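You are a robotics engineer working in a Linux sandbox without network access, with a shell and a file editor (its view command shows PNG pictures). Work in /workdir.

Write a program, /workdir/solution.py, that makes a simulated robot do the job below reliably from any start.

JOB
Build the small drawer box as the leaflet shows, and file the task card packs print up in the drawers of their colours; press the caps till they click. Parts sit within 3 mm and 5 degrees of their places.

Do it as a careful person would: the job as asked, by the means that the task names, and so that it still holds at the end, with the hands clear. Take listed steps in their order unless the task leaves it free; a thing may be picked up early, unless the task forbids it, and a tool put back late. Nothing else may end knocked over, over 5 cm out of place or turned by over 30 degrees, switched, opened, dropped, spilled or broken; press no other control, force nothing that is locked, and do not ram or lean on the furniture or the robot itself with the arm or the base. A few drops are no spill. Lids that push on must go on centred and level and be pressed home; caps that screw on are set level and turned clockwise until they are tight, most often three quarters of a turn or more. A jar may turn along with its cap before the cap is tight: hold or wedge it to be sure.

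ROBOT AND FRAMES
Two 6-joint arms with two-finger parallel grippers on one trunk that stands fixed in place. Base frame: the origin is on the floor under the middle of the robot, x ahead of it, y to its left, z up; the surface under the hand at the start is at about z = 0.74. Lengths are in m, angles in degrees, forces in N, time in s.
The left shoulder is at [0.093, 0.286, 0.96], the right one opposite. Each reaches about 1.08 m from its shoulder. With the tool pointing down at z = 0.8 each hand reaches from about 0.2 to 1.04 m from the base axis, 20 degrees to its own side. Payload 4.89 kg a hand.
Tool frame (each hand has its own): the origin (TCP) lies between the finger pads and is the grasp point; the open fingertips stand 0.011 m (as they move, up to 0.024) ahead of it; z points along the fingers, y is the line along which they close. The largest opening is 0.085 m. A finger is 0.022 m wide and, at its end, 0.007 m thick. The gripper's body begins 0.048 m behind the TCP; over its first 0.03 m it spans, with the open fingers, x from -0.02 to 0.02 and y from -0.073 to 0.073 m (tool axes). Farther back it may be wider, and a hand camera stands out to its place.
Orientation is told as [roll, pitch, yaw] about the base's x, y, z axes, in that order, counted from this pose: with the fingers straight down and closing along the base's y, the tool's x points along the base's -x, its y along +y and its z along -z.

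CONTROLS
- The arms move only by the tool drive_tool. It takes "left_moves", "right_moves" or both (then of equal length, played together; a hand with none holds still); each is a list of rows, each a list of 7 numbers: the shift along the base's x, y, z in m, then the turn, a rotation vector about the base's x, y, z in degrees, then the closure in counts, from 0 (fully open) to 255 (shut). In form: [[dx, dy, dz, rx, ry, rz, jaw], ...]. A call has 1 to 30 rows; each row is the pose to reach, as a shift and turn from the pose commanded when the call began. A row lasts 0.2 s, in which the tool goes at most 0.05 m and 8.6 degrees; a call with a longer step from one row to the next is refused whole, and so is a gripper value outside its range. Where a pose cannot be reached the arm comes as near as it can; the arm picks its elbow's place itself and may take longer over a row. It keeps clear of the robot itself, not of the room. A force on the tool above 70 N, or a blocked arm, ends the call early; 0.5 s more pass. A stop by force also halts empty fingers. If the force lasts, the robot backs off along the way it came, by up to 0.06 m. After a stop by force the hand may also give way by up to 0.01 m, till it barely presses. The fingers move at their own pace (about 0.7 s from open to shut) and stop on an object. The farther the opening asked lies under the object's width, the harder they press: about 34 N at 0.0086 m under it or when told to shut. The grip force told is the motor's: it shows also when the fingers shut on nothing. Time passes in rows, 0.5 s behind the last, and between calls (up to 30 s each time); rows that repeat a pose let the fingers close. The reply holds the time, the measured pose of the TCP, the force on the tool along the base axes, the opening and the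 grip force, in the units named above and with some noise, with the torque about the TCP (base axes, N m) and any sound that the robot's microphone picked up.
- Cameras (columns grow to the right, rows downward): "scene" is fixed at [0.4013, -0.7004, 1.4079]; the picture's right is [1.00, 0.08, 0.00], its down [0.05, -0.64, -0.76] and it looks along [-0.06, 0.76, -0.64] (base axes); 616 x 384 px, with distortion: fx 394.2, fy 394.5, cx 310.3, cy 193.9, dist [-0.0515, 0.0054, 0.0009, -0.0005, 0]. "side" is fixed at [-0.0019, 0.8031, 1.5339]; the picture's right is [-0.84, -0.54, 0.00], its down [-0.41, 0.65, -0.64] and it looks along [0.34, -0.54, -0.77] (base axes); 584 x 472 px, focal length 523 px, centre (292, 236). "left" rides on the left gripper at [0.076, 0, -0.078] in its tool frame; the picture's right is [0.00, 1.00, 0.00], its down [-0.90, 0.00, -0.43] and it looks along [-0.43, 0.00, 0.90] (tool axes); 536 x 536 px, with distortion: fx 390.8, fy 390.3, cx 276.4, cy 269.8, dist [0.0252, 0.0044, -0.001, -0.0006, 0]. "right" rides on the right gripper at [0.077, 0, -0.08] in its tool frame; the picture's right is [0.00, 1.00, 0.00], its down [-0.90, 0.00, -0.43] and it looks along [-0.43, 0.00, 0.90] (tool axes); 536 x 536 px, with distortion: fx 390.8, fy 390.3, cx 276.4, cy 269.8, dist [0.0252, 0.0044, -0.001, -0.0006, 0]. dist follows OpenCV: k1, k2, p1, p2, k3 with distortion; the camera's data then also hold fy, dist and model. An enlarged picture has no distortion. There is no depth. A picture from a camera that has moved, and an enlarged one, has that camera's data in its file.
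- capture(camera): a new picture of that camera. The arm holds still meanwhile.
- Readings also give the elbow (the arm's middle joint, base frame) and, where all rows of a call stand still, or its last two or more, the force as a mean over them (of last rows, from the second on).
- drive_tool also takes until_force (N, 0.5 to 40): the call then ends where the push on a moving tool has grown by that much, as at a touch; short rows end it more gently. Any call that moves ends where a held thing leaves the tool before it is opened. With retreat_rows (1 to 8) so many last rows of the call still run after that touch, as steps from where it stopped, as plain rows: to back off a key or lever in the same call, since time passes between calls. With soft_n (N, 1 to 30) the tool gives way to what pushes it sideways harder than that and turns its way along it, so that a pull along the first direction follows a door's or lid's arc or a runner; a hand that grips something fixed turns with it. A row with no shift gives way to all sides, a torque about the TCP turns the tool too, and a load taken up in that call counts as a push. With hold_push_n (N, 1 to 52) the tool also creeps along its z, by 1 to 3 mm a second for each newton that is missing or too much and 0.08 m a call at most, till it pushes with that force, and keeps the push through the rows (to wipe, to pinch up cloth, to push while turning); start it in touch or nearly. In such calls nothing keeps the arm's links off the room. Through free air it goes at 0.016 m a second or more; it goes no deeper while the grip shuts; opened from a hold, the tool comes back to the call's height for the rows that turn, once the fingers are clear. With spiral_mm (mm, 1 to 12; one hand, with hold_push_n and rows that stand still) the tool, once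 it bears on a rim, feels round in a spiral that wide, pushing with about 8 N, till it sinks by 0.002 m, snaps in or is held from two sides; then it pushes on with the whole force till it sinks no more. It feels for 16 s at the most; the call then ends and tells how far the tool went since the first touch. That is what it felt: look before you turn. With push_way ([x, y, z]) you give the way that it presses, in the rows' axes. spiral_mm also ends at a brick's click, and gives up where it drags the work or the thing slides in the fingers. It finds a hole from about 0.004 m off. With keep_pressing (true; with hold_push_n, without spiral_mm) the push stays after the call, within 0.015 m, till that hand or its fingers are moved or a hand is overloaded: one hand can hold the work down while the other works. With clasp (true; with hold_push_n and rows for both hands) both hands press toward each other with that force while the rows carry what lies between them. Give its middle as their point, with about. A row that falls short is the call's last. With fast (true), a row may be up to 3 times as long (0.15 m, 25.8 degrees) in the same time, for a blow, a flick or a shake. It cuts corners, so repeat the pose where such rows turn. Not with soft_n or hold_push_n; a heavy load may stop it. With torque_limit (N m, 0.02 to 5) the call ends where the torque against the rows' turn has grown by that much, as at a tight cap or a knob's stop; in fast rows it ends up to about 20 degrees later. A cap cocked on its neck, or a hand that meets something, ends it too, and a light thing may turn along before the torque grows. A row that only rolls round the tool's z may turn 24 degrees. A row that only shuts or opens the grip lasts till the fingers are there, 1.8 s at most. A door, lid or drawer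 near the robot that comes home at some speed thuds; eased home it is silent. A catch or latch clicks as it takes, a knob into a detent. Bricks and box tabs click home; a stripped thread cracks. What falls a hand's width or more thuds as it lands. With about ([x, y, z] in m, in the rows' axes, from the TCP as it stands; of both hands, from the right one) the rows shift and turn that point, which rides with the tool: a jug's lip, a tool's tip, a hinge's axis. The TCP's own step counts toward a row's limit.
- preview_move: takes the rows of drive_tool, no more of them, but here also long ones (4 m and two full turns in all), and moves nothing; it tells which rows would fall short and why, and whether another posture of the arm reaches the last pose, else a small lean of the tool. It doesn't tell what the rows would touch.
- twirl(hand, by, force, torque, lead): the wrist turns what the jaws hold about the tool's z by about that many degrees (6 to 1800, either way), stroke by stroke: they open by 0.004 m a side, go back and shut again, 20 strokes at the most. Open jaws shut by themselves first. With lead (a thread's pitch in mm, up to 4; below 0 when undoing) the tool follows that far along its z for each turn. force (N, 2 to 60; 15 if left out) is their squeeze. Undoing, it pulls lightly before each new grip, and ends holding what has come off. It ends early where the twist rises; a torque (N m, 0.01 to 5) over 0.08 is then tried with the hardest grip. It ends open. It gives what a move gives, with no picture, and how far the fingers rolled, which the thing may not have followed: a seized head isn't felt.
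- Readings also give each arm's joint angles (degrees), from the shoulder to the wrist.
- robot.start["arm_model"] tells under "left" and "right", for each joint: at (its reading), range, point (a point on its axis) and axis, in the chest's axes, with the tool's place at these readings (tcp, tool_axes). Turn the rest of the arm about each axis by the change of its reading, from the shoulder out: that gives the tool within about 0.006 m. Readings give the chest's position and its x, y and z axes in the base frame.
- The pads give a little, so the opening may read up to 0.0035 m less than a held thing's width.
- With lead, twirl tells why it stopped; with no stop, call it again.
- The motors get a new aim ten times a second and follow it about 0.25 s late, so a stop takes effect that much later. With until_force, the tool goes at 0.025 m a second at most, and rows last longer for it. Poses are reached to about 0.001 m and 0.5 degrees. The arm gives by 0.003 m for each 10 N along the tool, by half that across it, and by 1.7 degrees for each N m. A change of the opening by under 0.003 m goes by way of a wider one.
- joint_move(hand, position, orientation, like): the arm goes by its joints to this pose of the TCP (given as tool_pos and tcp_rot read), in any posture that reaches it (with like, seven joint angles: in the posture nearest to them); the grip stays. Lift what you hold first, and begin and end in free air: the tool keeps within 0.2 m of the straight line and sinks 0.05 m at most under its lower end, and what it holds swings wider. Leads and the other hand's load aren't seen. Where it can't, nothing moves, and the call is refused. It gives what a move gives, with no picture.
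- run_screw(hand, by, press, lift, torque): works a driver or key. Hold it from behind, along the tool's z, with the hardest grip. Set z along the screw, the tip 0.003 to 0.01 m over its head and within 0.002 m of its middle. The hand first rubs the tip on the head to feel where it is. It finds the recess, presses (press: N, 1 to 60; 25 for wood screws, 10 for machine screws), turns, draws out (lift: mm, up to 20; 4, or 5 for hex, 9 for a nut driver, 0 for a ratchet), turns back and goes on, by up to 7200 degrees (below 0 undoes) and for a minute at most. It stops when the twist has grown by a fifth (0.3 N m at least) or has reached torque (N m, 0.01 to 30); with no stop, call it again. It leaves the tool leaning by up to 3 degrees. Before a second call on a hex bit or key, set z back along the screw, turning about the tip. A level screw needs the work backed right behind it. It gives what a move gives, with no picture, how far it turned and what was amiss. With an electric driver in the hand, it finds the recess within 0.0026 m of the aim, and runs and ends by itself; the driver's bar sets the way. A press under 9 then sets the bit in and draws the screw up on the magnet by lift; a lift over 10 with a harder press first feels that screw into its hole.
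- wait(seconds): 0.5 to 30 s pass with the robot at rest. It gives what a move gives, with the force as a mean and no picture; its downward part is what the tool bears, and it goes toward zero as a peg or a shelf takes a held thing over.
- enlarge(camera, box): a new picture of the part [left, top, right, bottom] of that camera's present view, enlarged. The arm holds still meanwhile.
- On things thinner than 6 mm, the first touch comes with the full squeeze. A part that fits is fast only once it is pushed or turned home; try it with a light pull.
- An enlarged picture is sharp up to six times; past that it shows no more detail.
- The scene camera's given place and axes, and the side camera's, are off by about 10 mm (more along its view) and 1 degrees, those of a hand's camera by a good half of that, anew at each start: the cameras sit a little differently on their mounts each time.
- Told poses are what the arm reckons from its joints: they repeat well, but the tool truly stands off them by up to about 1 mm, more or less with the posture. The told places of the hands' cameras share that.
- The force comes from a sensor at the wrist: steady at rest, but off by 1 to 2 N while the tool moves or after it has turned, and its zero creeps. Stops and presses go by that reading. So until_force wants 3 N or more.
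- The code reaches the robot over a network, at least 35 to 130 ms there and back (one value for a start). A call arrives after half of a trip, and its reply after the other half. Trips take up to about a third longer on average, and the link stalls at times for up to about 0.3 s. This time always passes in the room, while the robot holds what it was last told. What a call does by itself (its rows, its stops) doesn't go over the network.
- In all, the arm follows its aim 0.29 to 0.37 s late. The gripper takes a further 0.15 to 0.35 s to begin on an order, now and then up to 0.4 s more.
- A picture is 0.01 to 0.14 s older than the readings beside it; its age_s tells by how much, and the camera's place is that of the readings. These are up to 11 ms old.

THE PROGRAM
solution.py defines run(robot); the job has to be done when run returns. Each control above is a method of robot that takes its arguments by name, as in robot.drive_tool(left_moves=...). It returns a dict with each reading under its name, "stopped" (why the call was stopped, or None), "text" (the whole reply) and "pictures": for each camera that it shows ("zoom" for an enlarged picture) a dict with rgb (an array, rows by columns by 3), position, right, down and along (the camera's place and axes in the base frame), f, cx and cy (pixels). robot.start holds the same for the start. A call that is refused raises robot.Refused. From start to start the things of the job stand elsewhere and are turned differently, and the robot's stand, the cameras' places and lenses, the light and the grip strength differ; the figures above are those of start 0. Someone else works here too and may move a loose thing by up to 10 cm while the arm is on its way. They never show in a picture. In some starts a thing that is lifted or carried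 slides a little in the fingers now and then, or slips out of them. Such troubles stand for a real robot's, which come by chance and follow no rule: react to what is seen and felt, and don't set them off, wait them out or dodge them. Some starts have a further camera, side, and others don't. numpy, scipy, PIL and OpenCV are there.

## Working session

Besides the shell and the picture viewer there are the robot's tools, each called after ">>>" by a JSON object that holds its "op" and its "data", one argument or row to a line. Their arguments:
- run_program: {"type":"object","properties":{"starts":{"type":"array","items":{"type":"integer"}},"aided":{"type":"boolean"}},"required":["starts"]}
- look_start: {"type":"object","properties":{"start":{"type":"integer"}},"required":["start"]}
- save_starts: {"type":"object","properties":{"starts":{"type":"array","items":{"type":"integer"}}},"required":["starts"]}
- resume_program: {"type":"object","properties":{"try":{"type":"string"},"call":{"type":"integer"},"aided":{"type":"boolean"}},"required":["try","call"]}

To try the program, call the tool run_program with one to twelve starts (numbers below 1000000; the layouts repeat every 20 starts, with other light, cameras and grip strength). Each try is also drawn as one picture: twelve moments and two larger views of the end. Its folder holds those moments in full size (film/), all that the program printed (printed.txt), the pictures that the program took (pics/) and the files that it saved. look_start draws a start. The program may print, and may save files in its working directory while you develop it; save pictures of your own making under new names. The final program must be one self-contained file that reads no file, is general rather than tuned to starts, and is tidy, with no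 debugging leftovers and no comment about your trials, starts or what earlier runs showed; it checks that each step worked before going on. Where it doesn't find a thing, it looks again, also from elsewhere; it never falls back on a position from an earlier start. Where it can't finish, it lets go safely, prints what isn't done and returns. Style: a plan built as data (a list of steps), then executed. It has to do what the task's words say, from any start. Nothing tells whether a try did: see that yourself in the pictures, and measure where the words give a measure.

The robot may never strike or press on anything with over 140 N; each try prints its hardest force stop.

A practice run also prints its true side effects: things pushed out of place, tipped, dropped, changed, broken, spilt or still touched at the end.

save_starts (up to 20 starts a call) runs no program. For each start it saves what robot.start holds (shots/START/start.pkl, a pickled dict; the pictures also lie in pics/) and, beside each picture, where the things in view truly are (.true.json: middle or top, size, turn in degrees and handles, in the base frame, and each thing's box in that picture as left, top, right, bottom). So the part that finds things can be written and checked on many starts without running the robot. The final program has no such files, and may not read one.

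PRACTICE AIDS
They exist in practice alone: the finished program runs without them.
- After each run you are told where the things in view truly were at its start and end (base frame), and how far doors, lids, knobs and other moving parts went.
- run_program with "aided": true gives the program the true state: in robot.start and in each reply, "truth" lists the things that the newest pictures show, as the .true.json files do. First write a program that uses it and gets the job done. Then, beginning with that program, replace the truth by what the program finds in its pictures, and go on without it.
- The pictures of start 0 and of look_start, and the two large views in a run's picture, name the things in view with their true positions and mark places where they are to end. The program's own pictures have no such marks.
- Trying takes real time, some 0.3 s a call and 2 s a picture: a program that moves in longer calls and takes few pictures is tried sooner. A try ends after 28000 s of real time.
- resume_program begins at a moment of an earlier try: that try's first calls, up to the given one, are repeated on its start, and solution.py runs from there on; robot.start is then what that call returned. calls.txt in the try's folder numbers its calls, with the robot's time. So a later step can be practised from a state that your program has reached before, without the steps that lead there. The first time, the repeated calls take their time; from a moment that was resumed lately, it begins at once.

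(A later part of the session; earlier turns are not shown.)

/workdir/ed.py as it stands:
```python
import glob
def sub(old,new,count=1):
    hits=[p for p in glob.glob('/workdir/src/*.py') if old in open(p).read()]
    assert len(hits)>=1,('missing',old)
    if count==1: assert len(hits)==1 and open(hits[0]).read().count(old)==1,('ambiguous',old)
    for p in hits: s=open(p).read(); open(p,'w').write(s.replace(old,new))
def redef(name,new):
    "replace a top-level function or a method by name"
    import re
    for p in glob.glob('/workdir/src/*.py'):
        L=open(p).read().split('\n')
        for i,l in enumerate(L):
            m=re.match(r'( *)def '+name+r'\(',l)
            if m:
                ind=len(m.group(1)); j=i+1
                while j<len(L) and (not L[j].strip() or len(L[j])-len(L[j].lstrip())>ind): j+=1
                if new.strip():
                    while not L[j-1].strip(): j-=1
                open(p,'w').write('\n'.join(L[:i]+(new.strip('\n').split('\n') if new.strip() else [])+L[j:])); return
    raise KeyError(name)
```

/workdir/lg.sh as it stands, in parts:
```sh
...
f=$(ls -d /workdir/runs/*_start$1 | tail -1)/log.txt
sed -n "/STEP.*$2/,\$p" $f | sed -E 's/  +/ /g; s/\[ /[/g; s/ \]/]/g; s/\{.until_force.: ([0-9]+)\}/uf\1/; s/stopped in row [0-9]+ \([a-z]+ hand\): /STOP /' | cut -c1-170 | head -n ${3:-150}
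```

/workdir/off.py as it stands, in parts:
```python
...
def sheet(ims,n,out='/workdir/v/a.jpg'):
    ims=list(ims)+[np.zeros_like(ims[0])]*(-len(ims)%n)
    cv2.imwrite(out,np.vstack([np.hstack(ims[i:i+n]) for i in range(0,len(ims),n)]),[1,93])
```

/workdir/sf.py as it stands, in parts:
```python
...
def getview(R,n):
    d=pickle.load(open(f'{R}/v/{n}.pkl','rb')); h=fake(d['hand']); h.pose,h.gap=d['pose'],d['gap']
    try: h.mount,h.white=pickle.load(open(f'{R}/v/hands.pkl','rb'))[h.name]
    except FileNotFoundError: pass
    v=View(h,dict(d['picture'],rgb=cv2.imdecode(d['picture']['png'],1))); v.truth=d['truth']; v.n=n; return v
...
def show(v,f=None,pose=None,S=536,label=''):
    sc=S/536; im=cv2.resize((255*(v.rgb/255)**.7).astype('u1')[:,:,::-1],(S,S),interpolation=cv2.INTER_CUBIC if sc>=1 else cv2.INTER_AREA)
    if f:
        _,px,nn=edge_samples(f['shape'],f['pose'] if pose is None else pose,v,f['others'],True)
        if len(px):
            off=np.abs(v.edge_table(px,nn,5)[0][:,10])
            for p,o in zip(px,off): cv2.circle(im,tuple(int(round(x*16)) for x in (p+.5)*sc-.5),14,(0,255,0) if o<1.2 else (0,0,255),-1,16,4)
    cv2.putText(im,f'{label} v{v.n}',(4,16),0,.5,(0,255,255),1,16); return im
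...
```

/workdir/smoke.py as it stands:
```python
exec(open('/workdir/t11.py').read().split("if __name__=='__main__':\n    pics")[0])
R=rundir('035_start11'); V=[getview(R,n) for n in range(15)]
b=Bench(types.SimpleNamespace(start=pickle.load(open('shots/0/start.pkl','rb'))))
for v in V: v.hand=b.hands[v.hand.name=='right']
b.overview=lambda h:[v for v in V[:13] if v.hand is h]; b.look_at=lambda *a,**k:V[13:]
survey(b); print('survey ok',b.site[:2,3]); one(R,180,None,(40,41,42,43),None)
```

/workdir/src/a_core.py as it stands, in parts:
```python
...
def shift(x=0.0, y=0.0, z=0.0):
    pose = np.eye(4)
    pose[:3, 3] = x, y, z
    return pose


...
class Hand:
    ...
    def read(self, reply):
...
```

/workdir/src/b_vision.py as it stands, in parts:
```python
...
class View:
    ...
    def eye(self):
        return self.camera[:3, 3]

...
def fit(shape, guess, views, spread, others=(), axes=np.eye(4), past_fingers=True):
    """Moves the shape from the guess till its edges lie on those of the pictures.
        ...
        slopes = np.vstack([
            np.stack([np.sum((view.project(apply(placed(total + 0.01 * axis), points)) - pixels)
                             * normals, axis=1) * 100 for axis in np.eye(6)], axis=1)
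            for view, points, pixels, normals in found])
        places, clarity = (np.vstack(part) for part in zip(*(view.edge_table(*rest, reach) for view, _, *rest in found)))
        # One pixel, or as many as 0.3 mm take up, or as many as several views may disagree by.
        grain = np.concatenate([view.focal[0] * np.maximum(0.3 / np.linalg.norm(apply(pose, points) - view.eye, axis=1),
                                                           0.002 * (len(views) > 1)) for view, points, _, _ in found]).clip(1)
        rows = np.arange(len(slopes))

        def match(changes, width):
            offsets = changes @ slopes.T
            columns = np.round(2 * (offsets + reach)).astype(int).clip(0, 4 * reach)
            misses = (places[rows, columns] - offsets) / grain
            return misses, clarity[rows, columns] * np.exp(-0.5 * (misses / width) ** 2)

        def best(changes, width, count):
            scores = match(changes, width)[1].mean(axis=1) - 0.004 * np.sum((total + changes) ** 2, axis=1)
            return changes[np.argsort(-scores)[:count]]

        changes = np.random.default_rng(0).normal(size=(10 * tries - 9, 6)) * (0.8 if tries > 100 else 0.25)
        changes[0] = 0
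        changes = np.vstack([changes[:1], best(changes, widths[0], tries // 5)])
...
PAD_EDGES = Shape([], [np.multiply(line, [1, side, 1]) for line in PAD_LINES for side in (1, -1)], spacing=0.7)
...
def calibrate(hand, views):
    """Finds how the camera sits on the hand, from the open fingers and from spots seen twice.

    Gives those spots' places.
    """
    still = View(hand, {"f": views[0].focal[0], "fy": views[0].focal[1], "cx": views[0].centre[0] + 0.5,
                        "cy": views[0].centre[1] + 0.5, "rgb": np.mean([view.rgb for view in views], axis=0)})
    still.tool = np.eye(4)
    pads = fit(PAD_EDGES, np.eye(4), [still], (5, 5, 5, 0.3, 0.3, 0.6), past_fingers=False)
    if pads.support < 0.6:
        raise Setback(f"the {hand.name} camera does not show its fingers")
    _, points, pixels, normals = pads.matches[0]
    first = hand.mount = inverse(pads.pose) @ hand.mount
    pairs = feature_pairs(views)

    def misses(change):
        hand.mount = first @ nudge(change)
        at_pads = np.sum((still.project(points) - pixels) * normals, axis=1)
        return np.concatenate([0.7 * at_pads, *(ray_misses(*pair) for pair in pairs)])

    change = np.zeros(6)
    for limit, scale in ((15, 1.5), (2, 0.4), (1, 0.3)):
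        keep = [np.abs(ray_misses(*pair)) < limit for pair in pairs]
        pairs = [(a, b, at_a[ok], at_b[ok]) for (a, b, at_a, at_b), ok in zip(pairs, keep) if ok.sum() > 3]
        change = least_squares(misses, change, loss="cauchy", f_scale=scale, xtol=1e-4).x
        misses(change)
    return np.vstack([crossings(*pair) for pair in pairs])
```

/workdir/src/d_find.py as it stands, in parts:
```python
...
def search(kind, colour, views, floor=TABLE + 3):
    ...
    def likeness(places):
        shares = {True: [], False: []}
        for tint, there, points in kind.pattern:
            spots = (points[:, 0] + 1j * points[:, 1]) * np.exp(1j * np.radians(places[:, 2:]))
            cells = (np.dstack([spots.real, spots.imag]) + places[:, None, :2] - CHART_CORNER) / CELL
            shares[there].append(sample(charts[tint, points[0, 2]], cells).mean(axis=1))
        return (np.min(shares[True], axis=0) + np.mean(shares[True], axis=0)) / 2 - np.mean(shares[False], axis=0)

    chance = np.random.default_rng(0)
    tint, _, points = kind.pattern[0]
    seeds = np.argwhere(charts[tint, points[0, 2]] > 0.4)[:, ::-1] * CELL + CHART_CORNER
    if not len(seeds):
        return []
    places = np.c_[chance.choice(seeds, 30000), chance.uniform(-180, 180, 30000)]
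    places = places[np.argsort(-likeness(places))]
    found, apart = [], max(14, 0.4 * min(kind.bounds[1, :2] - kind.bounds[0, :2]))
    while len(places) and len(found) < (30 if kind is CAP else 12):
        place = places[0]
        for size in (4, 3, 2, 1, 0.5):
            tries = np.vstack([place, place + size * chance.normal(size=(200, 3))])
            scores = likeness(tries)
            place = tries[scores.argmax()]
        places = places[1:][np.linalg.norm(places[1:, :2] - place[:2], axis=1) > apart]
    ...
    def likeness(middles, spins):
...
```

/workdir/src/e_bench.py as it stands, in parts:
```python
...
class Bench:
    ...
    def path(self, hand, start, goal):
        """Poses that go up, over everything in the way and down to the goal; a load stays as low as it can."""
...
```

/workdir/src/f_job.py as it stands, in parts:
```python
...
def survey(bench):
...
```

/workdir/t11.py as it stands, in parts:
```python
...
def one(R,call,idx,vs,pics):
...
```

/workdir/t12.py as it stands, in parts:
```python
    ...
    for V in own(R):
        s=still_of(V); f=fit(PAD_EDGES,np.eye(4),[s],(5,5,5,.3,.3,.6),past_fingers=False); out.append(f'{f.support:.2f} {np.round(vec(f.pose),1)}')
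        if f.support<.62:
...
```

View /workdir/v/a.jpg

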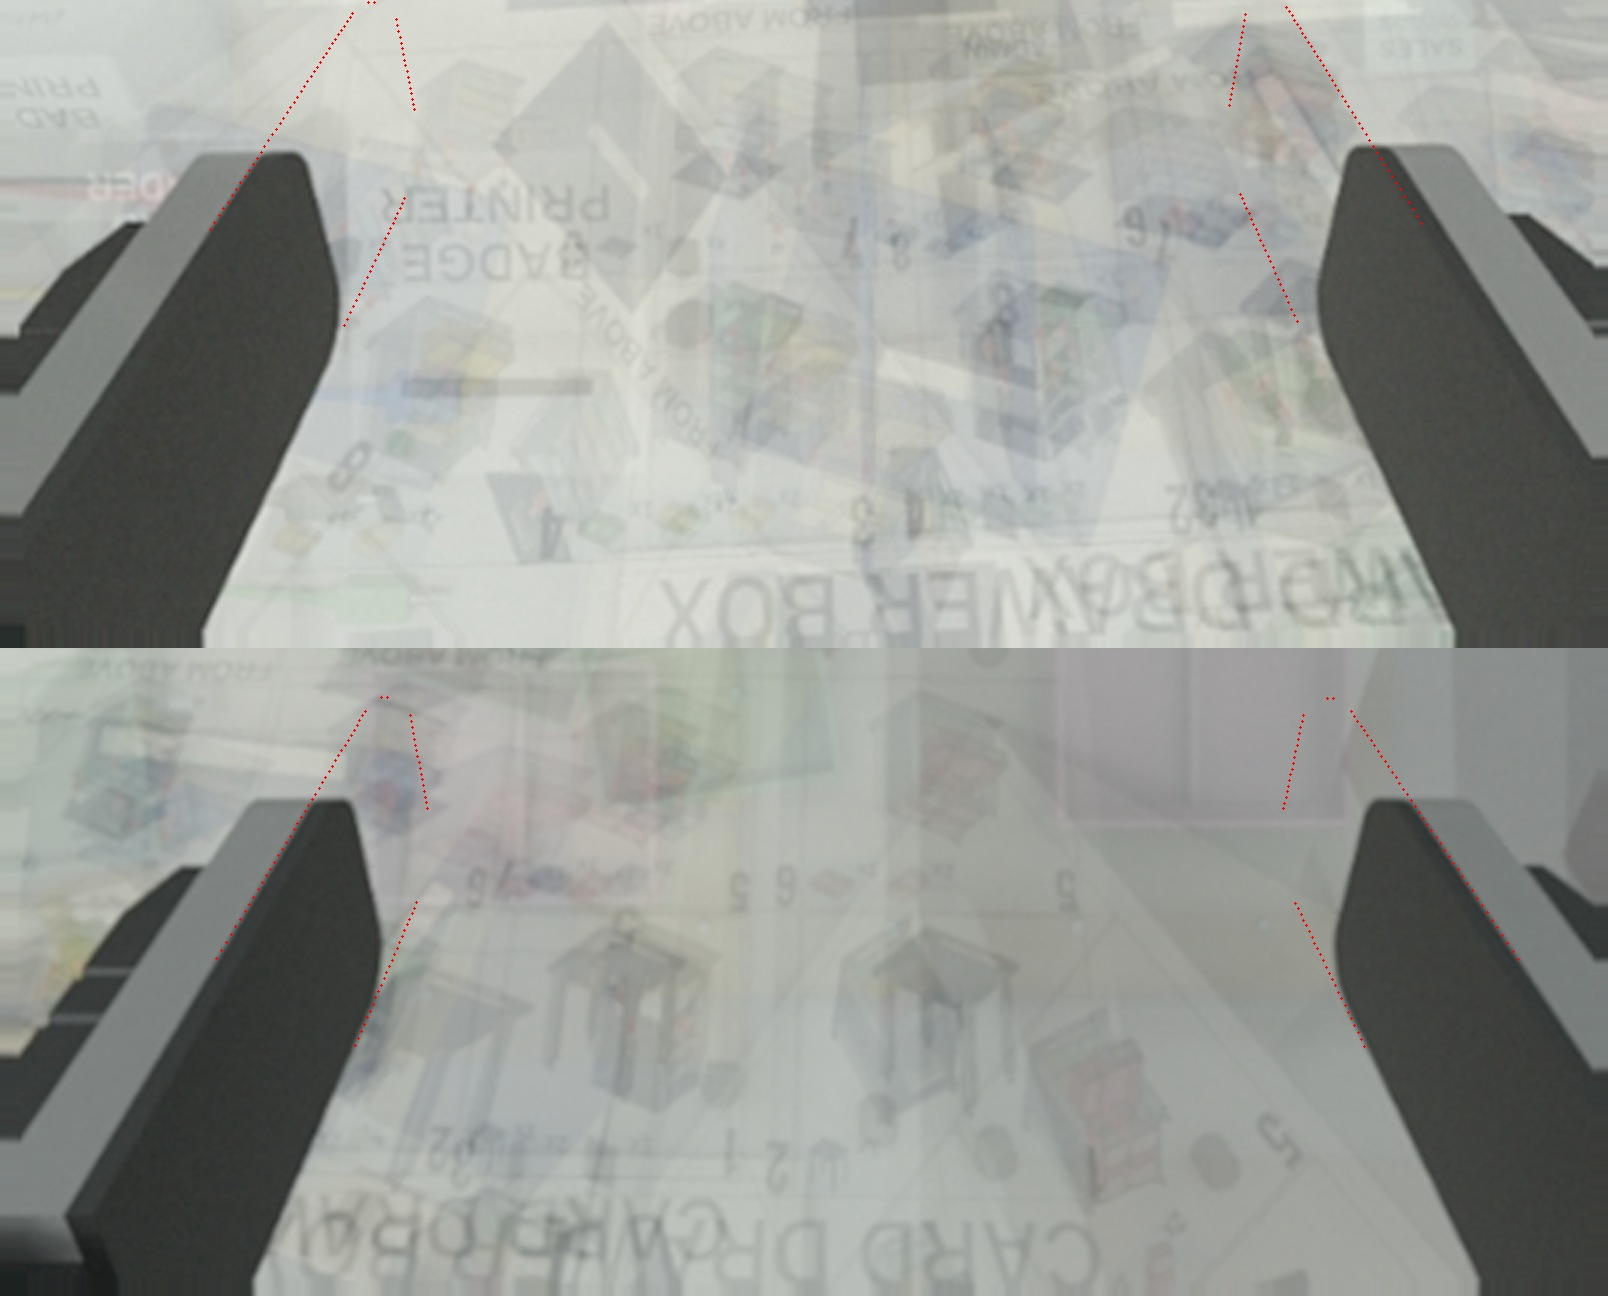

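```bash
cd /workdir; cat > /tmp/e.py <<'EOF'
import sys; sys.path.insert(0,'/workdir')
from ed import *
sub('''    pads = fit(PAD_EDGES, np.eye(4), [still], (5, 5, 5, 0.3, 0.3, 0.6), past_fingers=False)
    if pads.support < 0.6:''','''    pads = max((fit(PAD_EDGES, shift(*guess), [still], (5, 5, 5, 0.3, 0.3, 0.6), past_fingers=False)
                for guess in itertools.product((0, -12, 12), repeat=3)), key=lambda found: found.evidence)
    if pads.support < 0.8:''')
EOF
python3 /tmp/e.py
sed -i 's/f=fit(PAD_EDGES,np.eye(4),\[s\],(5,5,5,.3,.3,.6),past_fingers=False);/F=[fit(PAD_EDGES,shift(*g),[s],(5,5,5,.3,.3,.6),past_fingers=False) for g in itertools.product((0,-12,12),repeat=3)]; f=max(F,key=lambda f:f.evidence); out.append(sum(g.support>.95 for g in F));/' t12.py; time python3 t12.py | tail -4
cat > /tmp/x.py <<'EOF'
import tracemalloc,resource
src=open('/workdir/smoke.py').read().split("survey(b)")[0]; exec(src)
rss=lambda:resource.getrusage(0).ru_maxrss//1024
print('base',rss())
for nm in ('search','fit','feature_pairs','find_leaflet','find_boards','locate'):
    def w(f,nm):
        def g(*a,**k):
            r0=rss(); r=f(*a,**k)
            if rss()>r0+5: print(nm,r0,rss())
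            return r
        return g
    globals()[nm]=w(globals()[nm],nm)
t0=time.time(); survey(b); print(time.time()-t0); one(R,180,None,(40,41,42,43),None); print(rss())
EOF
python3 /tmp/x.py; free -m | head -2
```

```text
15 5 1.00 [-5.7  0.3  7.7 -0.2  0.3 -0.5] 4 1.00 [ 1.   5.1 -0.6 -0.1  0.4 -0.2]
16 6 1.00 [-2.3  5.6 14.5 -0.3  0.3 -0.4] 4 1.00 [ 9.5  2.2 -4.9 -0.2 -0.1  0.2]
17 6 1.00 [ 3.2 -3.3  6.4  0.2  0.2 -0.3] 2 1.00 [  5.2  -0.3 -15.   -0.2   0.1  -0.6]
19 3 1.00 [  3.3   2.6 -13.1   0.    0.    0. ]
base 201
fit 227 244
feature_pairs 244 280
search 284 444
fit 444 503
fit 503 520
fit 520 1043
48.44115209579468
035_start11 180 side panel True 5s err [   1. -180.   -0.] tilt 18 0.56/1644 c13 e8 | 0.87/1785 c1 e1
1043
               total        used        free      shared  buff/cache   available
Mem:            3984         370        3171          13         687        3614
real	0m44.858s
user	1m25.945s
sys	0m0.568s
```

```bash
cd /workdir; cat > /tmp/e.py <<'EOF'
import sys; sys.path.insert(0,'/workdir')
from ed import *
sub('''itertools.product((0, -12, 12), repeat=3)), key''','''itertools.product((0, -10, 10), (0, -10, 10), range(-20, 21, 10))), key''')
sub('''        rows = np.arange(len(slopes))

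        def match(changes, width):
            offsets = changes @ slopes.T
            columns = np.round(2 * (offsets + reach)).astype(int).clip(0, 4 * reach)
            misses = (places[rows, columns] - offsets) / grain
''','''
        def match(changes, width):
            rows = np.arange(0, len(slopes), 1 + len(slopes) * len(changes) // 1_500_000)
            offsets = changes @ slopes[rows].T
            columns = np.round(2 * (offsets + reach)).astype(int).clip(0, 4 * reach)
            misses = (places[rows, columns] - offsets) / grain[rows]
''')
sub('''    places = places[np.argsort(-likeness(places))]''','''    places = places[np.argsort(-np.concatenate([likeness(part) for part in np.split(places, 10)]))]''')
EOF
python3 /tmp/e.py; python3 /tmp/x.py; for s in 0 2 8 16 1 13; do echo "== $s"; grep -E "DROP|TRACED|RESCUE|FAIL" runs/037_start$s/log.txt | grep -v "by the harness" | sed -E "s/Setback\(//; s/\['[a-z_]+:.*//; s/[']//g; s/  +/ /g" | cut -c1-130 | uniq; done
```

```text
base 201
fit 227 240
feature_pairs 244 280
search 283 312
fit 312 345
fit 345 352
fit 352 361
fit 361 373
39.723809480667114
locate 373 419
035_start11 180 side panel True 3s err [   1. -180.   -0.] tilt 18 0.56/1593 c13 e13 | 0.87/1785 c1 e1
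419
== 0
 DROP blue pack row 9/26
 TRACED blue pack True at [303.2 241.8 753.8] tilt 7 truth [([0.303, 0.242, 0.754], 8)]
 DROP side panel row 10/41
 TRACED side panel False at [466. 5.7 870.1] tilt 0 truth [([0.485, -0.104, 0.81], 0)]
 FAIL find what has moved : the side panel is not to be seen) 
 TRACED side panel True at [421.6 100.2 780.9] tilt 90 truth [([0.422, 0.1, 0.781], 90)]
 RESCUE side panel tilt 90 -> 180 tool 48 -> 60 gap 77
 FAIL slide in side panel 1 : the side panel does not lie where it was put) 
 TRACED side panel True at [ 588. -157.1 759.2] tilt 72 truth [([0.588, -0.157, 0.76], 107)]
 RESCUE side panel tilt 72 -> 0 tool 12 -> 60 gap 77
 FAIL slide in side panel 1 : the side panel does not lie where it was put) 
 TRACED side panel True at [ 679.4 -144.5 745.5] tilt 90 truth [([0.679, -0.145, 0.746], 90)]
 RESCUE side panel tilt 90 -> 0 tool 45 -> 45 gap 77
 FAIL slide in side panel 1 : the side panel does not lie where it was put) 
 TRACED side panel True at [ 639. -114.4 803.6] tilt 0 truth [([0.639, -0.114, 0.804], 180)]
 DROP side panel row 8/22
 TRACED side panel True at [453.4 -1.3 764.6] tilt 73 truth [([0.453, -0.001, 0.766], 73)]
 RESCUE side panel tilt 73 -> 0 tool 29 -> 45 gap 77
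 DROP green drawer row 10/26
 TRACED green drawer True at [432. 311.2 759.4] tilt 0 truth [([0.433, 0.311, 0.76], 0)]
 DROP green pack row 4/20
 TRACED green pack True at [ 360. -318.3 752.3] tilt 8 truth [([0.36, -0.318, 0.752], 9)]
 DROP green pack row 6/33
 TRACED green pack True at [323.4 -18.6 768.3] tilt 22 truth [([0.323, -0.019, 0.768], 22)]
 RESCUE green pack tilt 23 -> 17 tool 5 -> 8 gap 40
== 2
 DROP side panel row 13/41
 TRACED side panel False at [486.2 -31.1 870. ] tilt 0 truth [([0.5, 0.063, 0.789], 90)]
 FAIL find what has moved : the side panel is not to be seen) 
 TRACED side panel True at [500.4 63. 788.9] tilt 90 truth [([0.5, 0.063, 0.789], 90)]
 RESCUE side panel tilt 90 -> 180 tool 41 -> 60 gap 7
 FAIL slide in side panel 1 : the side panel does not lie where it was put) 
 TRACED side panel True at [ 604.6 -321.9 803.9] tilt 0 truth [([0.605, -0.322, 0.804], 180)]
 DROP side panel row 10/24
 TRACED side panel True at [526.8 -68.5 764. ] tilt 72 truth [([0.527, -0.069, 0.765], 108)]
 RESCUE side panel tilt 71 -> 0 tool 27 -> 45 gap 77
 FAIL slide in side panel 2 : the side panel does not lie where it was put) 
 TRACED side panel True at [ 559. -282.9 760.3] tilt 74 truth [([0.56, -0.284, 0.762], 107)]
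 RESCUE side panel tilt 73 -> 0 tool 28 -> 45 gap 77
 FAIL slide in side panel 2 : the side panel does not lie where it was put) 
 TRACED side panel True at [ 545.7 -301.3 759.7] tilt 77 truth [([0.546, -0.302, 0.761], 104)]
 RESCUE side panel tilt 76 -> 0 tool 32 -> 45 gap 77
 FAIL slide in side panel 2 : the side panel does not lie where it was put) 
 TRACED side panel True at [ 687.2 -292. 744.4] tilt 89 truth [([0.687, -0.292, 0.746], 90)]
 FAIL start the green drawer on its runners : the green pack is not where it was seen) 
 TRACED green pack True at [224.2 18. 748.8] tilt 1 truth [([0.224, 0.018, 0.749], 0)]
 DROP green drawer row 3/26
 TRACED green drawer True at [416.1 280.7 759.4] tilt 0 truth [([0.416, 0.28, 0.76], 0)]
 DROP green pack row 9/80
 TRACED green pack True at [ 514.9 -220.7 755.1] tilt 1 truth [([0.515, -0.221, 0.755], 0)]
 DROP green pack row 8/71
 TRACED green pack True at [259.2 41.8 749. ] tilt 0 truth [([0.259, 0.042, 0.749], 0)]
== 8
 DROP green pack row 10/11
 TRACED green pack True at [484.6 18.3 755.3] tilt 0 truth [([0.485, 0.018, 0.755], 0)]
 FAIL slide in the back panel : something slipped out of the left hand) 
 TRACED back panel True at [723.1 35. 781.1] tilt 91 truth [([0.722, 0.035, 0.781], 90)]
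 FAIL slide in the back panel : the back panel is out of reach) 
 TRACED back panel True at [723.2 34.6 780.1] tilt 91 truth [([0.722, 0.035, 0.781], 90)]
 FAIL slide in the back panel : the back panel is out of reach) 
 TRACED back panel True at [723.2 34.2 780.8] tilt 91 truth [([0.722, 0.035, 0.781], 90)]
 FAIL slide in the back panel : the back panel is out of reach) 
 TRACED back panel True at [723.2 34.1 780. ] tilt 91 truth [([0.722, 0.035, 0.781], 90)]
 DROP side panel row 9/43
 TRACED side panel True at [562.1 19.2 782.8] tilt 90 truth [([0.563, 0.019, 0.783], 90)]
 RESCUE side panel tilt 90 -> 0 tool 64 -> 30 gap 7
 FAIL slide in side panel 1 : the frame is not where it was) 
 TRACED side panel True at [ 816.5 -147.3 804. ] tilt 0 truth [([0.818, -0.148, 0.804], 0)]
 FAIL stand the frame with its front to the robot : the back panel is out of reach) 
 TRACED back panel True at [723.3 34.4 781. ] tilt 90 truth [([0.722, 0.035, 0.781], 90)]
 FAIL stand the frame with its front to the robot : the back panel is out of reach) 
 TRACED back panel True at [723.3 34.3 780.6] tilt 90 truth [([0.722, 0.035, 0.781], 90)]
 FAIL stand the frame with its front to the robot : the back panel is out of reach) 
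 TRACED back panel True at [723.1 34.2 780.5] tilt 90 truth [([0.722, 0.035, 0.781], 90)]
 FAIL stand the frame with its front to the robot : the back panel is out of reach) 
 TRACED back panel True at [723.3 34.3 780.7] tilt 90 truth [([0.722, 0.035, 0.781], 90)]
== 16
 DROP side panel row 9/41
 TRACED side panel True at [ 646.6 -180.9 781.7] tilt 93 truth [([0.647, -0.181, 0.783], 93)]
 FAIL slide in side panel 1 : the side panel is out of reach) 
 TRACED side panel True at [ 647.1 -180.5 781.4] tilt 93 truth [([0.647, -0.181, 0.783], 93)]
 FAIL slide in side panel 1 : the side panel is out of reach) 
 TRACED side panel True at [ 647.2 -180.7 781.2] tilt 93 truth [([0.647, -0.181, 0.783], 93)]
 FAIL slide in side panel 1 : the side panel is out of reach) 
 TRACED side panel True at [ 646.9 -180.6 782. ] tilt 93 truth [([0.647, -0.181, 0.783], 93)]
 DROP side panel row 8/22
 TRACED side panel False at [534.6 -32.1 959.7] tilt 0 truth [([0.533, 0.0, 0.8], 27)]
 FAIL find what has moved : the side panel is not to be seen) 
 TRACED side panel False at [534.6 -32.1 959.7] tilt 0 truth [([0.533, 0.0, 0.8], 27)]
 FAIL find what has moved : the side panel is not to be seen) 
 FAIL GIVEUP side panel
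 DROP green drawer row 10/41
 TRACED green drawer True at [447.6 240.6 760. ] tilt 0 truth [([0.448, 0.241, 0.76], 0)]
 RESCUE green drawer tilt 17 -> 0 tool 17 -> 0 gap 3
 DROP green pack row 4/49
 TRACED green pack True at [335.3 -33.4 754. ] tilt 9 truth [([0.336, -0.033, 0.754], 8)]
 RESCUE green drawer tilt 17 -> 0 tool 21 -> 12 gap 3
 FAIL start the green drawer on its runners : the green drawer is not where it was seen) 
 RESCUE green drawer tilt 17 -> 0 tool 17 -> 0 gap 3
 FAIL start the green drawer on its runners : the green drawer is not where it was seen) 
 DROP green pack row 5/15
 TRACED green pack True at [ 280.2 -220.2 754.2] tilt 1 truth [([0.281, -0.22, 0.755], 0)]
 FAIL file green pack 2 : the green drawer is not where it was) 
 TRACED green pack True at [ 280.8 -219.4 754.4] tilt 1 truth [([0.281, -0.22, 0.755], 0)]
 FAIL file green pack 2 : the green drawer is not where it was) 
 TRACED green pack True at [ 280.9 -218.8 754. ] tilt 1 truth [([0.281, -0.219, 0.755], 0)]
 FAIL file green pack 2 : the green drawer is not where it was) 
 TRACED green pack True at [ 282.6 -218. 754.3] tilt 1 truth [([0.282, -0.218, 0.755], 0)]
== 1
 DROP frame row 7/12
 FAIL stand the frame with its front to the robot : the frame does not lie where it was put) 
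 DROP top plate row 7/36
 TRACED top plate True at [ 562.3 -363.8 757.9] tilt 4 truth []
 DROP cap row 9/30
 TRACED cap True at [523.4 204.5 753.9] tilt 0 truth []
 DROP cap row 5/21
 TRACED cap True at [507.3 161. 754.1] tilt 6 truth []
 DROP cap row 5/30
 TRACED cap True at [533. 210.9 753.9] tilt 0 truth []
 DROP cap row 11/24
 TRACED cap True at [507.3 110.5 754.2] tilt 180 truth []
 FAIL press on cap 4 : the cap is out of reach) 
 TRACED cap True at [507.1 110.2 754.7] tilt 180 truth []
 FAIL press on cap 4 : the cap is out of reach) 
 TRACED cap True at [507.5 110.2 754.6] tilt 180 truth []
 FAIL press on cap 4 : the cap is out of reach) 
 TRACED cap True at [506.8 110.5 754.3] tilt 175 truth []
== 13
 DROP frame row 4/7
 DROP top plate row 10/26
 TRACED top plate True at [ 596.1 -183.3 758.6] tilt 0 truth []
 DROP cap row 5/34
 TRACED cap True at [443.2 395.1 753.8] tilt 1 truth []
 FAIL press on cap 2 : the cap is not where it was seen) 
 TRACED cap True at [547.5 494.7 754.1] tilt 2 truth []
 DROP cap row 5/28
 TRACED cap True at [546.4 447.4 754.5] tilt 1 truth []
 DROP cap row 5/34
 TRACED cap True at [713.8 549.2 746.2] tilt 84 truth []
 FAIL press on cap 3 : the cap is out of reach) 
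 TRACED cap True at [713.3 549.4 746.4] tilt 90 truth []
 FAIL press on cap 3 : the cap is out of reach) 
 TRACED cap True at [713.8 548.8 747.4] tilt 90 truth []
 RESCUE cap tilt 90 -> 0 tool 30 -> 60 gap 15
 FAIL press on cap 4 : the cap is out of reach) 
 TRACED cap True at [372.6 232.9 747.1] tilt 90 truth []
 FAIL press on cap 4 : the cap is out of reach) 
 TRACED cap True at [372.5 232.8 747.7] tilt 90 truth []
 FAIL press on cap 4 : the cap is out of reach) 
 TRACED cap True at [372.8 232.9 747. ] tilt 90 truth []
 FAIL press on cap 4 : the cap is out of reach) 
 TRACED cap True at [372.6 232.7 747.3] tilt 90 truth []
```

```bash
cd /workdir; f(){ sed -E 's/  +/ /g; s/\[ /[/g; s/ \]/]/g; s/\{.until_force.: ([0-9]+)\}/uf\1/; s/stopped in row [0-9]+ \([a-z]+ hand\): /STOP /' | cut -c1-125; }; grep -A14 "RESCUE side" runs/037_start0/log.txt | head -46 | f;  grep -A14 "RESCUE side" runs/037_start2/log.txt | head -31 | f
```

```text
 RESCUE side panel tilt 90 -> 180 tool 48 -> 60 gap 77
 #286 _dr l [427.5 43.4 820.2] F[0.2 -0.7 -1.4] g77.0 
 #288 _dr l [566.5 -52.2 990.9] F[-2.6 -1.1 -0.2] g77.0 
 #289 _dr l [638. -141.4 890.7] F[-4.4 -1.9 -0.1] g77.0 
 #290 _dr l [638.1 -141.4 892.1] F[-4.6 -2. -0.3] g77.0 
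 fit554 measure side v[70] s=0.86 n=407 d=[-0.2 -0.1 0.3 -0.2 0.2 -0.4] at [653.5 -136. 899.7]
 fit555 measure side v[70] s=0.87 n=408 d=[-0.2 -0.1 -2.7 -0.2 0.2 -0.4] at [653.5 -136. 899.7]
 fit556 measure side v[70] s=0.87 n=412 d=[-0.2 -0.1 -5.7 -0.2 0.2 -0.4] at [653.5 -136. 899.7]
 fit557 measure side v[70] s=0.59 n=281 d=[-0.2 -0.1 -5.6 -0.2 0.1 -0.4] at [653.6 -136. 896.6]
 fit558 measure side v[70] s=0.59 n=278 d=[-0.2 -0.1 -8.6 -0.2 0. -0.4] at [653.6 -135.9 896.6]
 fit559 measure side v[70] s=0.26 n=115 d=[-0.5 -0.1 0.4 -0.2 0.1 -0.2] at [653.3 -136.1 884.6]
 fit560 measure side v[70] s=0.27 n=119 d=[-0.5 -0. -1. -0.2 0.1 -0.2] at [653.3 -136.1 883.]
 #292 _dr l [638.3 -141.2 874.9] F[-4.1 -2.4 0.3] g77.0 
 #293 _dr l [638.3 -141.3 861.2] F[0.1 0.4 3.8] g77.0 uf5 
 #294 _dr l [638.3 -141.3 861.2] F[0. 0.9 0.2] g85.3 {'heard': 'thud'} ['heard: thud']
--
 RESCUE side panel tilt 72 -> 0 tool 12 -> 60 gap 77
 #323 _dr r [628.9 -143.9 789.8] F[0.3 -0.1 -0.6] g77.0 
 #325 _dr r [670.5 -148.8 793.2] F[2.3 0.3 -0.4] g77.0 
 #326 _dr r [685.6 -141.5 793.2] F[3.3 0.5 0.] g77.0 
 fit565 measure side v[78] s=1.00 n=51 d=[-0.2 0. -0.3 -0. -0.3 0.2] at [677.5 -137.6 770.3]
 fit566 measure side v[78] s=0.98 n=50 d=[-0.4 0. 2.2 -0. -0.2 0.2] at [677.4 -137.5 769.8]
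 fit567 measure side v[78] s=0.96 n=49 d=[-0.7 0.1 4.3 0.1 0.1 0.2] at [677.1 -137.4 768.9]
 fit568 measure side v[78] s=0.96 n=51 d=[-1.1 0.2 6.2 0.2 0.5 0.1] at [676.8 -137.1 767.8]
 fit569 measure side v[78] s=0.80 n=44 d=[-2.7 0.7 4.2 0.7 1.8 -0.1] at [675.6 -135.9 762.8]
 fit570 measure side v[78] s=0.70 n=42 d=[-3.7 0.9 4.2 0.9 2.4 -0.1] at [674.8 -135.3 759.8]
 fit571 measure side v[78] s=0.58 n=36 d=[-4.8 0.9 3.7 0.8 3.1 -0.1] at [673.7 -134.9 756.3]
 #328 _dr r [684.8 -141.4 776.5] F[3.6 0.5 0.1] g77.0 
 #329 _dr r [686. -141.4 766.6] F[-0.2 -0.2 1.7] g77.0 uf5 STOP the force on the tool changed by as much as was asked; the 
 #330 _dr r [686. -141.4 766.4] F[-0.1 -0.4 0.] g85.3 
 #331 _dr r [685.4 -141.5 831.1] F[-0.3 0.3 -0.3] g85.3 
--
 RESCUE side panel tilt 90 -> 0 tool 45 -> 45 gap 77
 #357 _dr r [720.7 -187.4 788.6] F[-0.2 -0.6 -1.] g77.0 
 #359 _dr r [710.6 -148.7 847.8] F[-1.3 -0.4 -1.8] g77.0 
 #360 _dr r [669. -119.6 882.6] F[-3.3 -0.8 -2.2] g77.0 
 #361 _dr r [629.6 -122.9 893.6] F[-5. -0.9 -1.6] g77.0 
 fit577 measure side v[86] s=0.93 n=521 d=[1.1 -0.8 -0.3 -0.4 -0.3 -0.4] at [643.3 -110.8 769.4]
 fit578 measure side v[86] s=0.93 n=522 d=[1.1 -0.8 2.7 -0.4 -0.3 -0.4] at [643.3 -110.8 769.4]
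 fit579 measure side v[86] s=0.93 n=521 d=[1.1 -0.8 5.7 -0.4 -0.3 -0.4] at [643.4 -110.8 769.4]
 fit580 measure side v[86] s=0.43 n=235 d=[8.5 1. 4.7 0.5 -4.1 0.8] at [647.3 -104.3 765.4]
 fit581 measure side v[86] s=0.43 n=236 d=[8.5 1. 7.6 0.5 -4.1 0.8] at [647.3 -104.3 765.4]
 fit582 measure side v[86] s=0.29 n=165 d=[9.4 1.3 6.2 0.4 -3.3 0.5] at [647.8 -103.5 760.9]
 fit583 measure side v[86] s=0.23 n=134 d=[0.3 -0.8 -1.7 -0.4 0. -0.5] at [642.8 -111.3 750.]
 #363 _dr r [629.8 -123. 878.6] F[-4.6 -0.8 -1.3] g77.0 
 #364 _dr r [629.8 -123.8 864.4] F[0.1 -0.1 3.] g77.0 uf5 
 RESCUE side panel tilt 90 -> 180 tool 41 -> 60 gap 7
 #234 _dr r [503.5 -4.2 834.8] F[0.2 0.2 -0.9] g6.8 
 #236 _dr r [577.7 -137.4 987.5] F[0. -1.3 -2.1] g6.8 
 #237 _dr r [587.9 -244. 922.1] F[0.8 -1.9 -2.9] g6.8 
 #238 _dr r [584.8 -311.1 901.6] F[1.8 -1.9 -3.3] g6.8 
 fit330 measure side v[60] s=0.82 n=202 d=[-0.1 2.7 1.9 2. 0.1 0.2] at [607.2 -318.7 897.6]
 fit331 measure side v[60] s=0.82 n=201 d=[-0.1 2.7 -1.1 2.1 0.1 0.2] at [607.2 -318.7 897.6]
 fit332 measure side v[60] s=0.82 n=202 d=[-0.1 2.7 -4.1 2. 0.1 0.2] at [607.2 -318.7 897.6]
 fit333 measure side v[60] s=0.60 n=140 d=[-0. 2.7 4.8 -0.7 0. 0.1] at [607.2 -318.7 885.7]
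 fit334 measure side v[60] s=0.60 n=137 d=[-0. 2.8 4.9 -0.4 0. 0.1] at [607.3 -318.8 882.6]
 fit335 measure side v[60] s=0.62 n=141 d=[-0. 2.4 4.8 -1. -0. 0.1] at [606.9 -318.6 879.8]
 fit336 measure side v[60] s=0.61 n=143 d=[0. 2.1 4.7 -2.1 -0.1 0.] at [606.6 -318.4 876.8]
 #240 _dr r [582.2 -310.1 885.8] F[1.1 -2. -3.5] g6.8 
 #241 _dr r [582.2 -310.2 871.6] F[-0.2 -0.3 3.3] g6.8 uf5 
 #242 _dr r [582.5 -310.1 870.3] F[0.3 -0.2 0.6] g20.9 
--
 RESCUE side panel tilt 71 -> 0 tool 27 -> 45 gap 77
 #322 _dr r [566. -82.1 794.] F[-0.2 -0.2 -0.9] g77.2 
 #324 _dr r [626.2 -251.9 892.5] F[-0.5 1.1 0.] g77.2 
 #325 _dr r [638.1 -298.5 795.] F[-0.8 1.2 -0.2] g77.2 
 fit384 measure side v[79] s=0.94 n=83 d=[0.3 -0. -0.8 -0.1 -0.2 -0.3] at [629.5 -296.1 769.1]
 fit385 measure side v[79] s=0.94 n=83 d=[0.3 -0. 2.2 -0.1 -0.2 -0.3] at [629.5 -296.1 769.1]
 fit386 measure side v[79] s=0.76 n=71 d=[0. 0. 1.7 -0. -0. -0.3] at [629.3 -295.9 765.6]
 fit387 measure side v[79] s=0.77 n=72 d=[0. 0. 4.7 -0. -0. -0.3] at [629.4 -295.9 765.6]
 fit388 measure side v[79] s=0.64 n=66 d=[-0.2 0.1 4.5 0.1 0.1 -0.3] at [629.2 -295.8 762.4]
 fit389 measure side v[79] s=0.50 n=56 d=[-0.3 0.2 5. 0.2 0.3 -0.4] at [629. -295.6 759.9]
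 fit390 measure side v[79] s=0.48 n=55 d=[-0.6 0.2 5.1 0.2 0.4 -0.4] at [628.8 -295.5 757.]
 #327 _dr r [637.9 -298. 780.] F[-0.5 0.9 0.1] g77.2 
 #328 _dr r [637.7 -298.3 765.3] F[-0.6 -0.3 3.] g77.2 uf5 
 #329 _dr r [637.9 -298.3 764.5] F[0.1 -0.1 -0.3] g85.1 
 #330 _dr r [637.5 -298.1 829.7] F[-0.2 0.3 -0.2] g85.1 
```

```bash
cd /workdir; for s in 8 16 1 13; do echo "== $s"; awk '/^STEP/{st=$0; p=0} /PREVIEW/{p++; l=$0} /TRACE /{tr=$0} /FAIL.*out of reach/{print st, "previews", p, tr, (p? substr(l,60,150):"")}' runs/037_start$s/log.txt | sed -E 's/ t=[0-9]+ cpu=[0-9]+//' | awk '!s[$2$3$4$5$6~/call/?$5:$6]++' | head -4; done; grep -B12 "TRACED side panel False" runs/037_start{0,2,16}/log.txt | grep -E "TRACE " | cut -c1-100
```

```text
== 8
STEP slide in the back panel call=155 previews 0   TRACE 2 v[36, 37, 38, 39] back panel 
STEP stand the frame with its front to the robot call=317 previews 0   TRACE 3 v[78, 79, 80, 81] side panel 
== 16
STEP slide in side panel 1 call=162 previews 0   TRACE 3 v[37, 38, 39, 40] side panel 
== 1
STEP press on cap 4 call=384 previews 0   TRACE 20 v[85, 86, 87, 88] cap 
== 13
STEP press on cap 3 call=363 previews 0   TRACE 19 v[78, 79, 80, 81] cap 
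STEP press on cap 4 call=411 previews 0   TRACE 19 v[86, 87, 88, 89] cap 
```

```bash
cd /workdir; for s in 0 2 16; do awk '/^STEP/{st=$NF} /TRACE /{tr=$0} /TRACED.*False/{print FILENAME,st,tr}' runs/037_start$s/log.txt; done; cat > /tmp/x.py <<'EOF'
exec(open('/workdir/sf.py').read().split("if __name__")[0])
sheet([show(getview(f'runs/037_start{s}',n),S=400,label=str(s)) for s,ns in ((8,(36,37)),(16,(37,38)),(1,(85,)),(13,(78,86,87))) for n in ns],4)
EOF
python3 /tmp/x.py
```

```text
runs/037_start0/log.txt call=203   TRACE 3 v[47, 48, 49, 50] side panel
runs/037_start2/log.txt call=154   TRACE 3 v[37, 38, 39, 40] side panel
runs/037_start16/log.txt call=214   TRACE 4 v[55, 56, 57, 58] side panel
runs/037_start16/log.txt call=271   TRACE 4 v[72, 73, 74, 75] side panel
```

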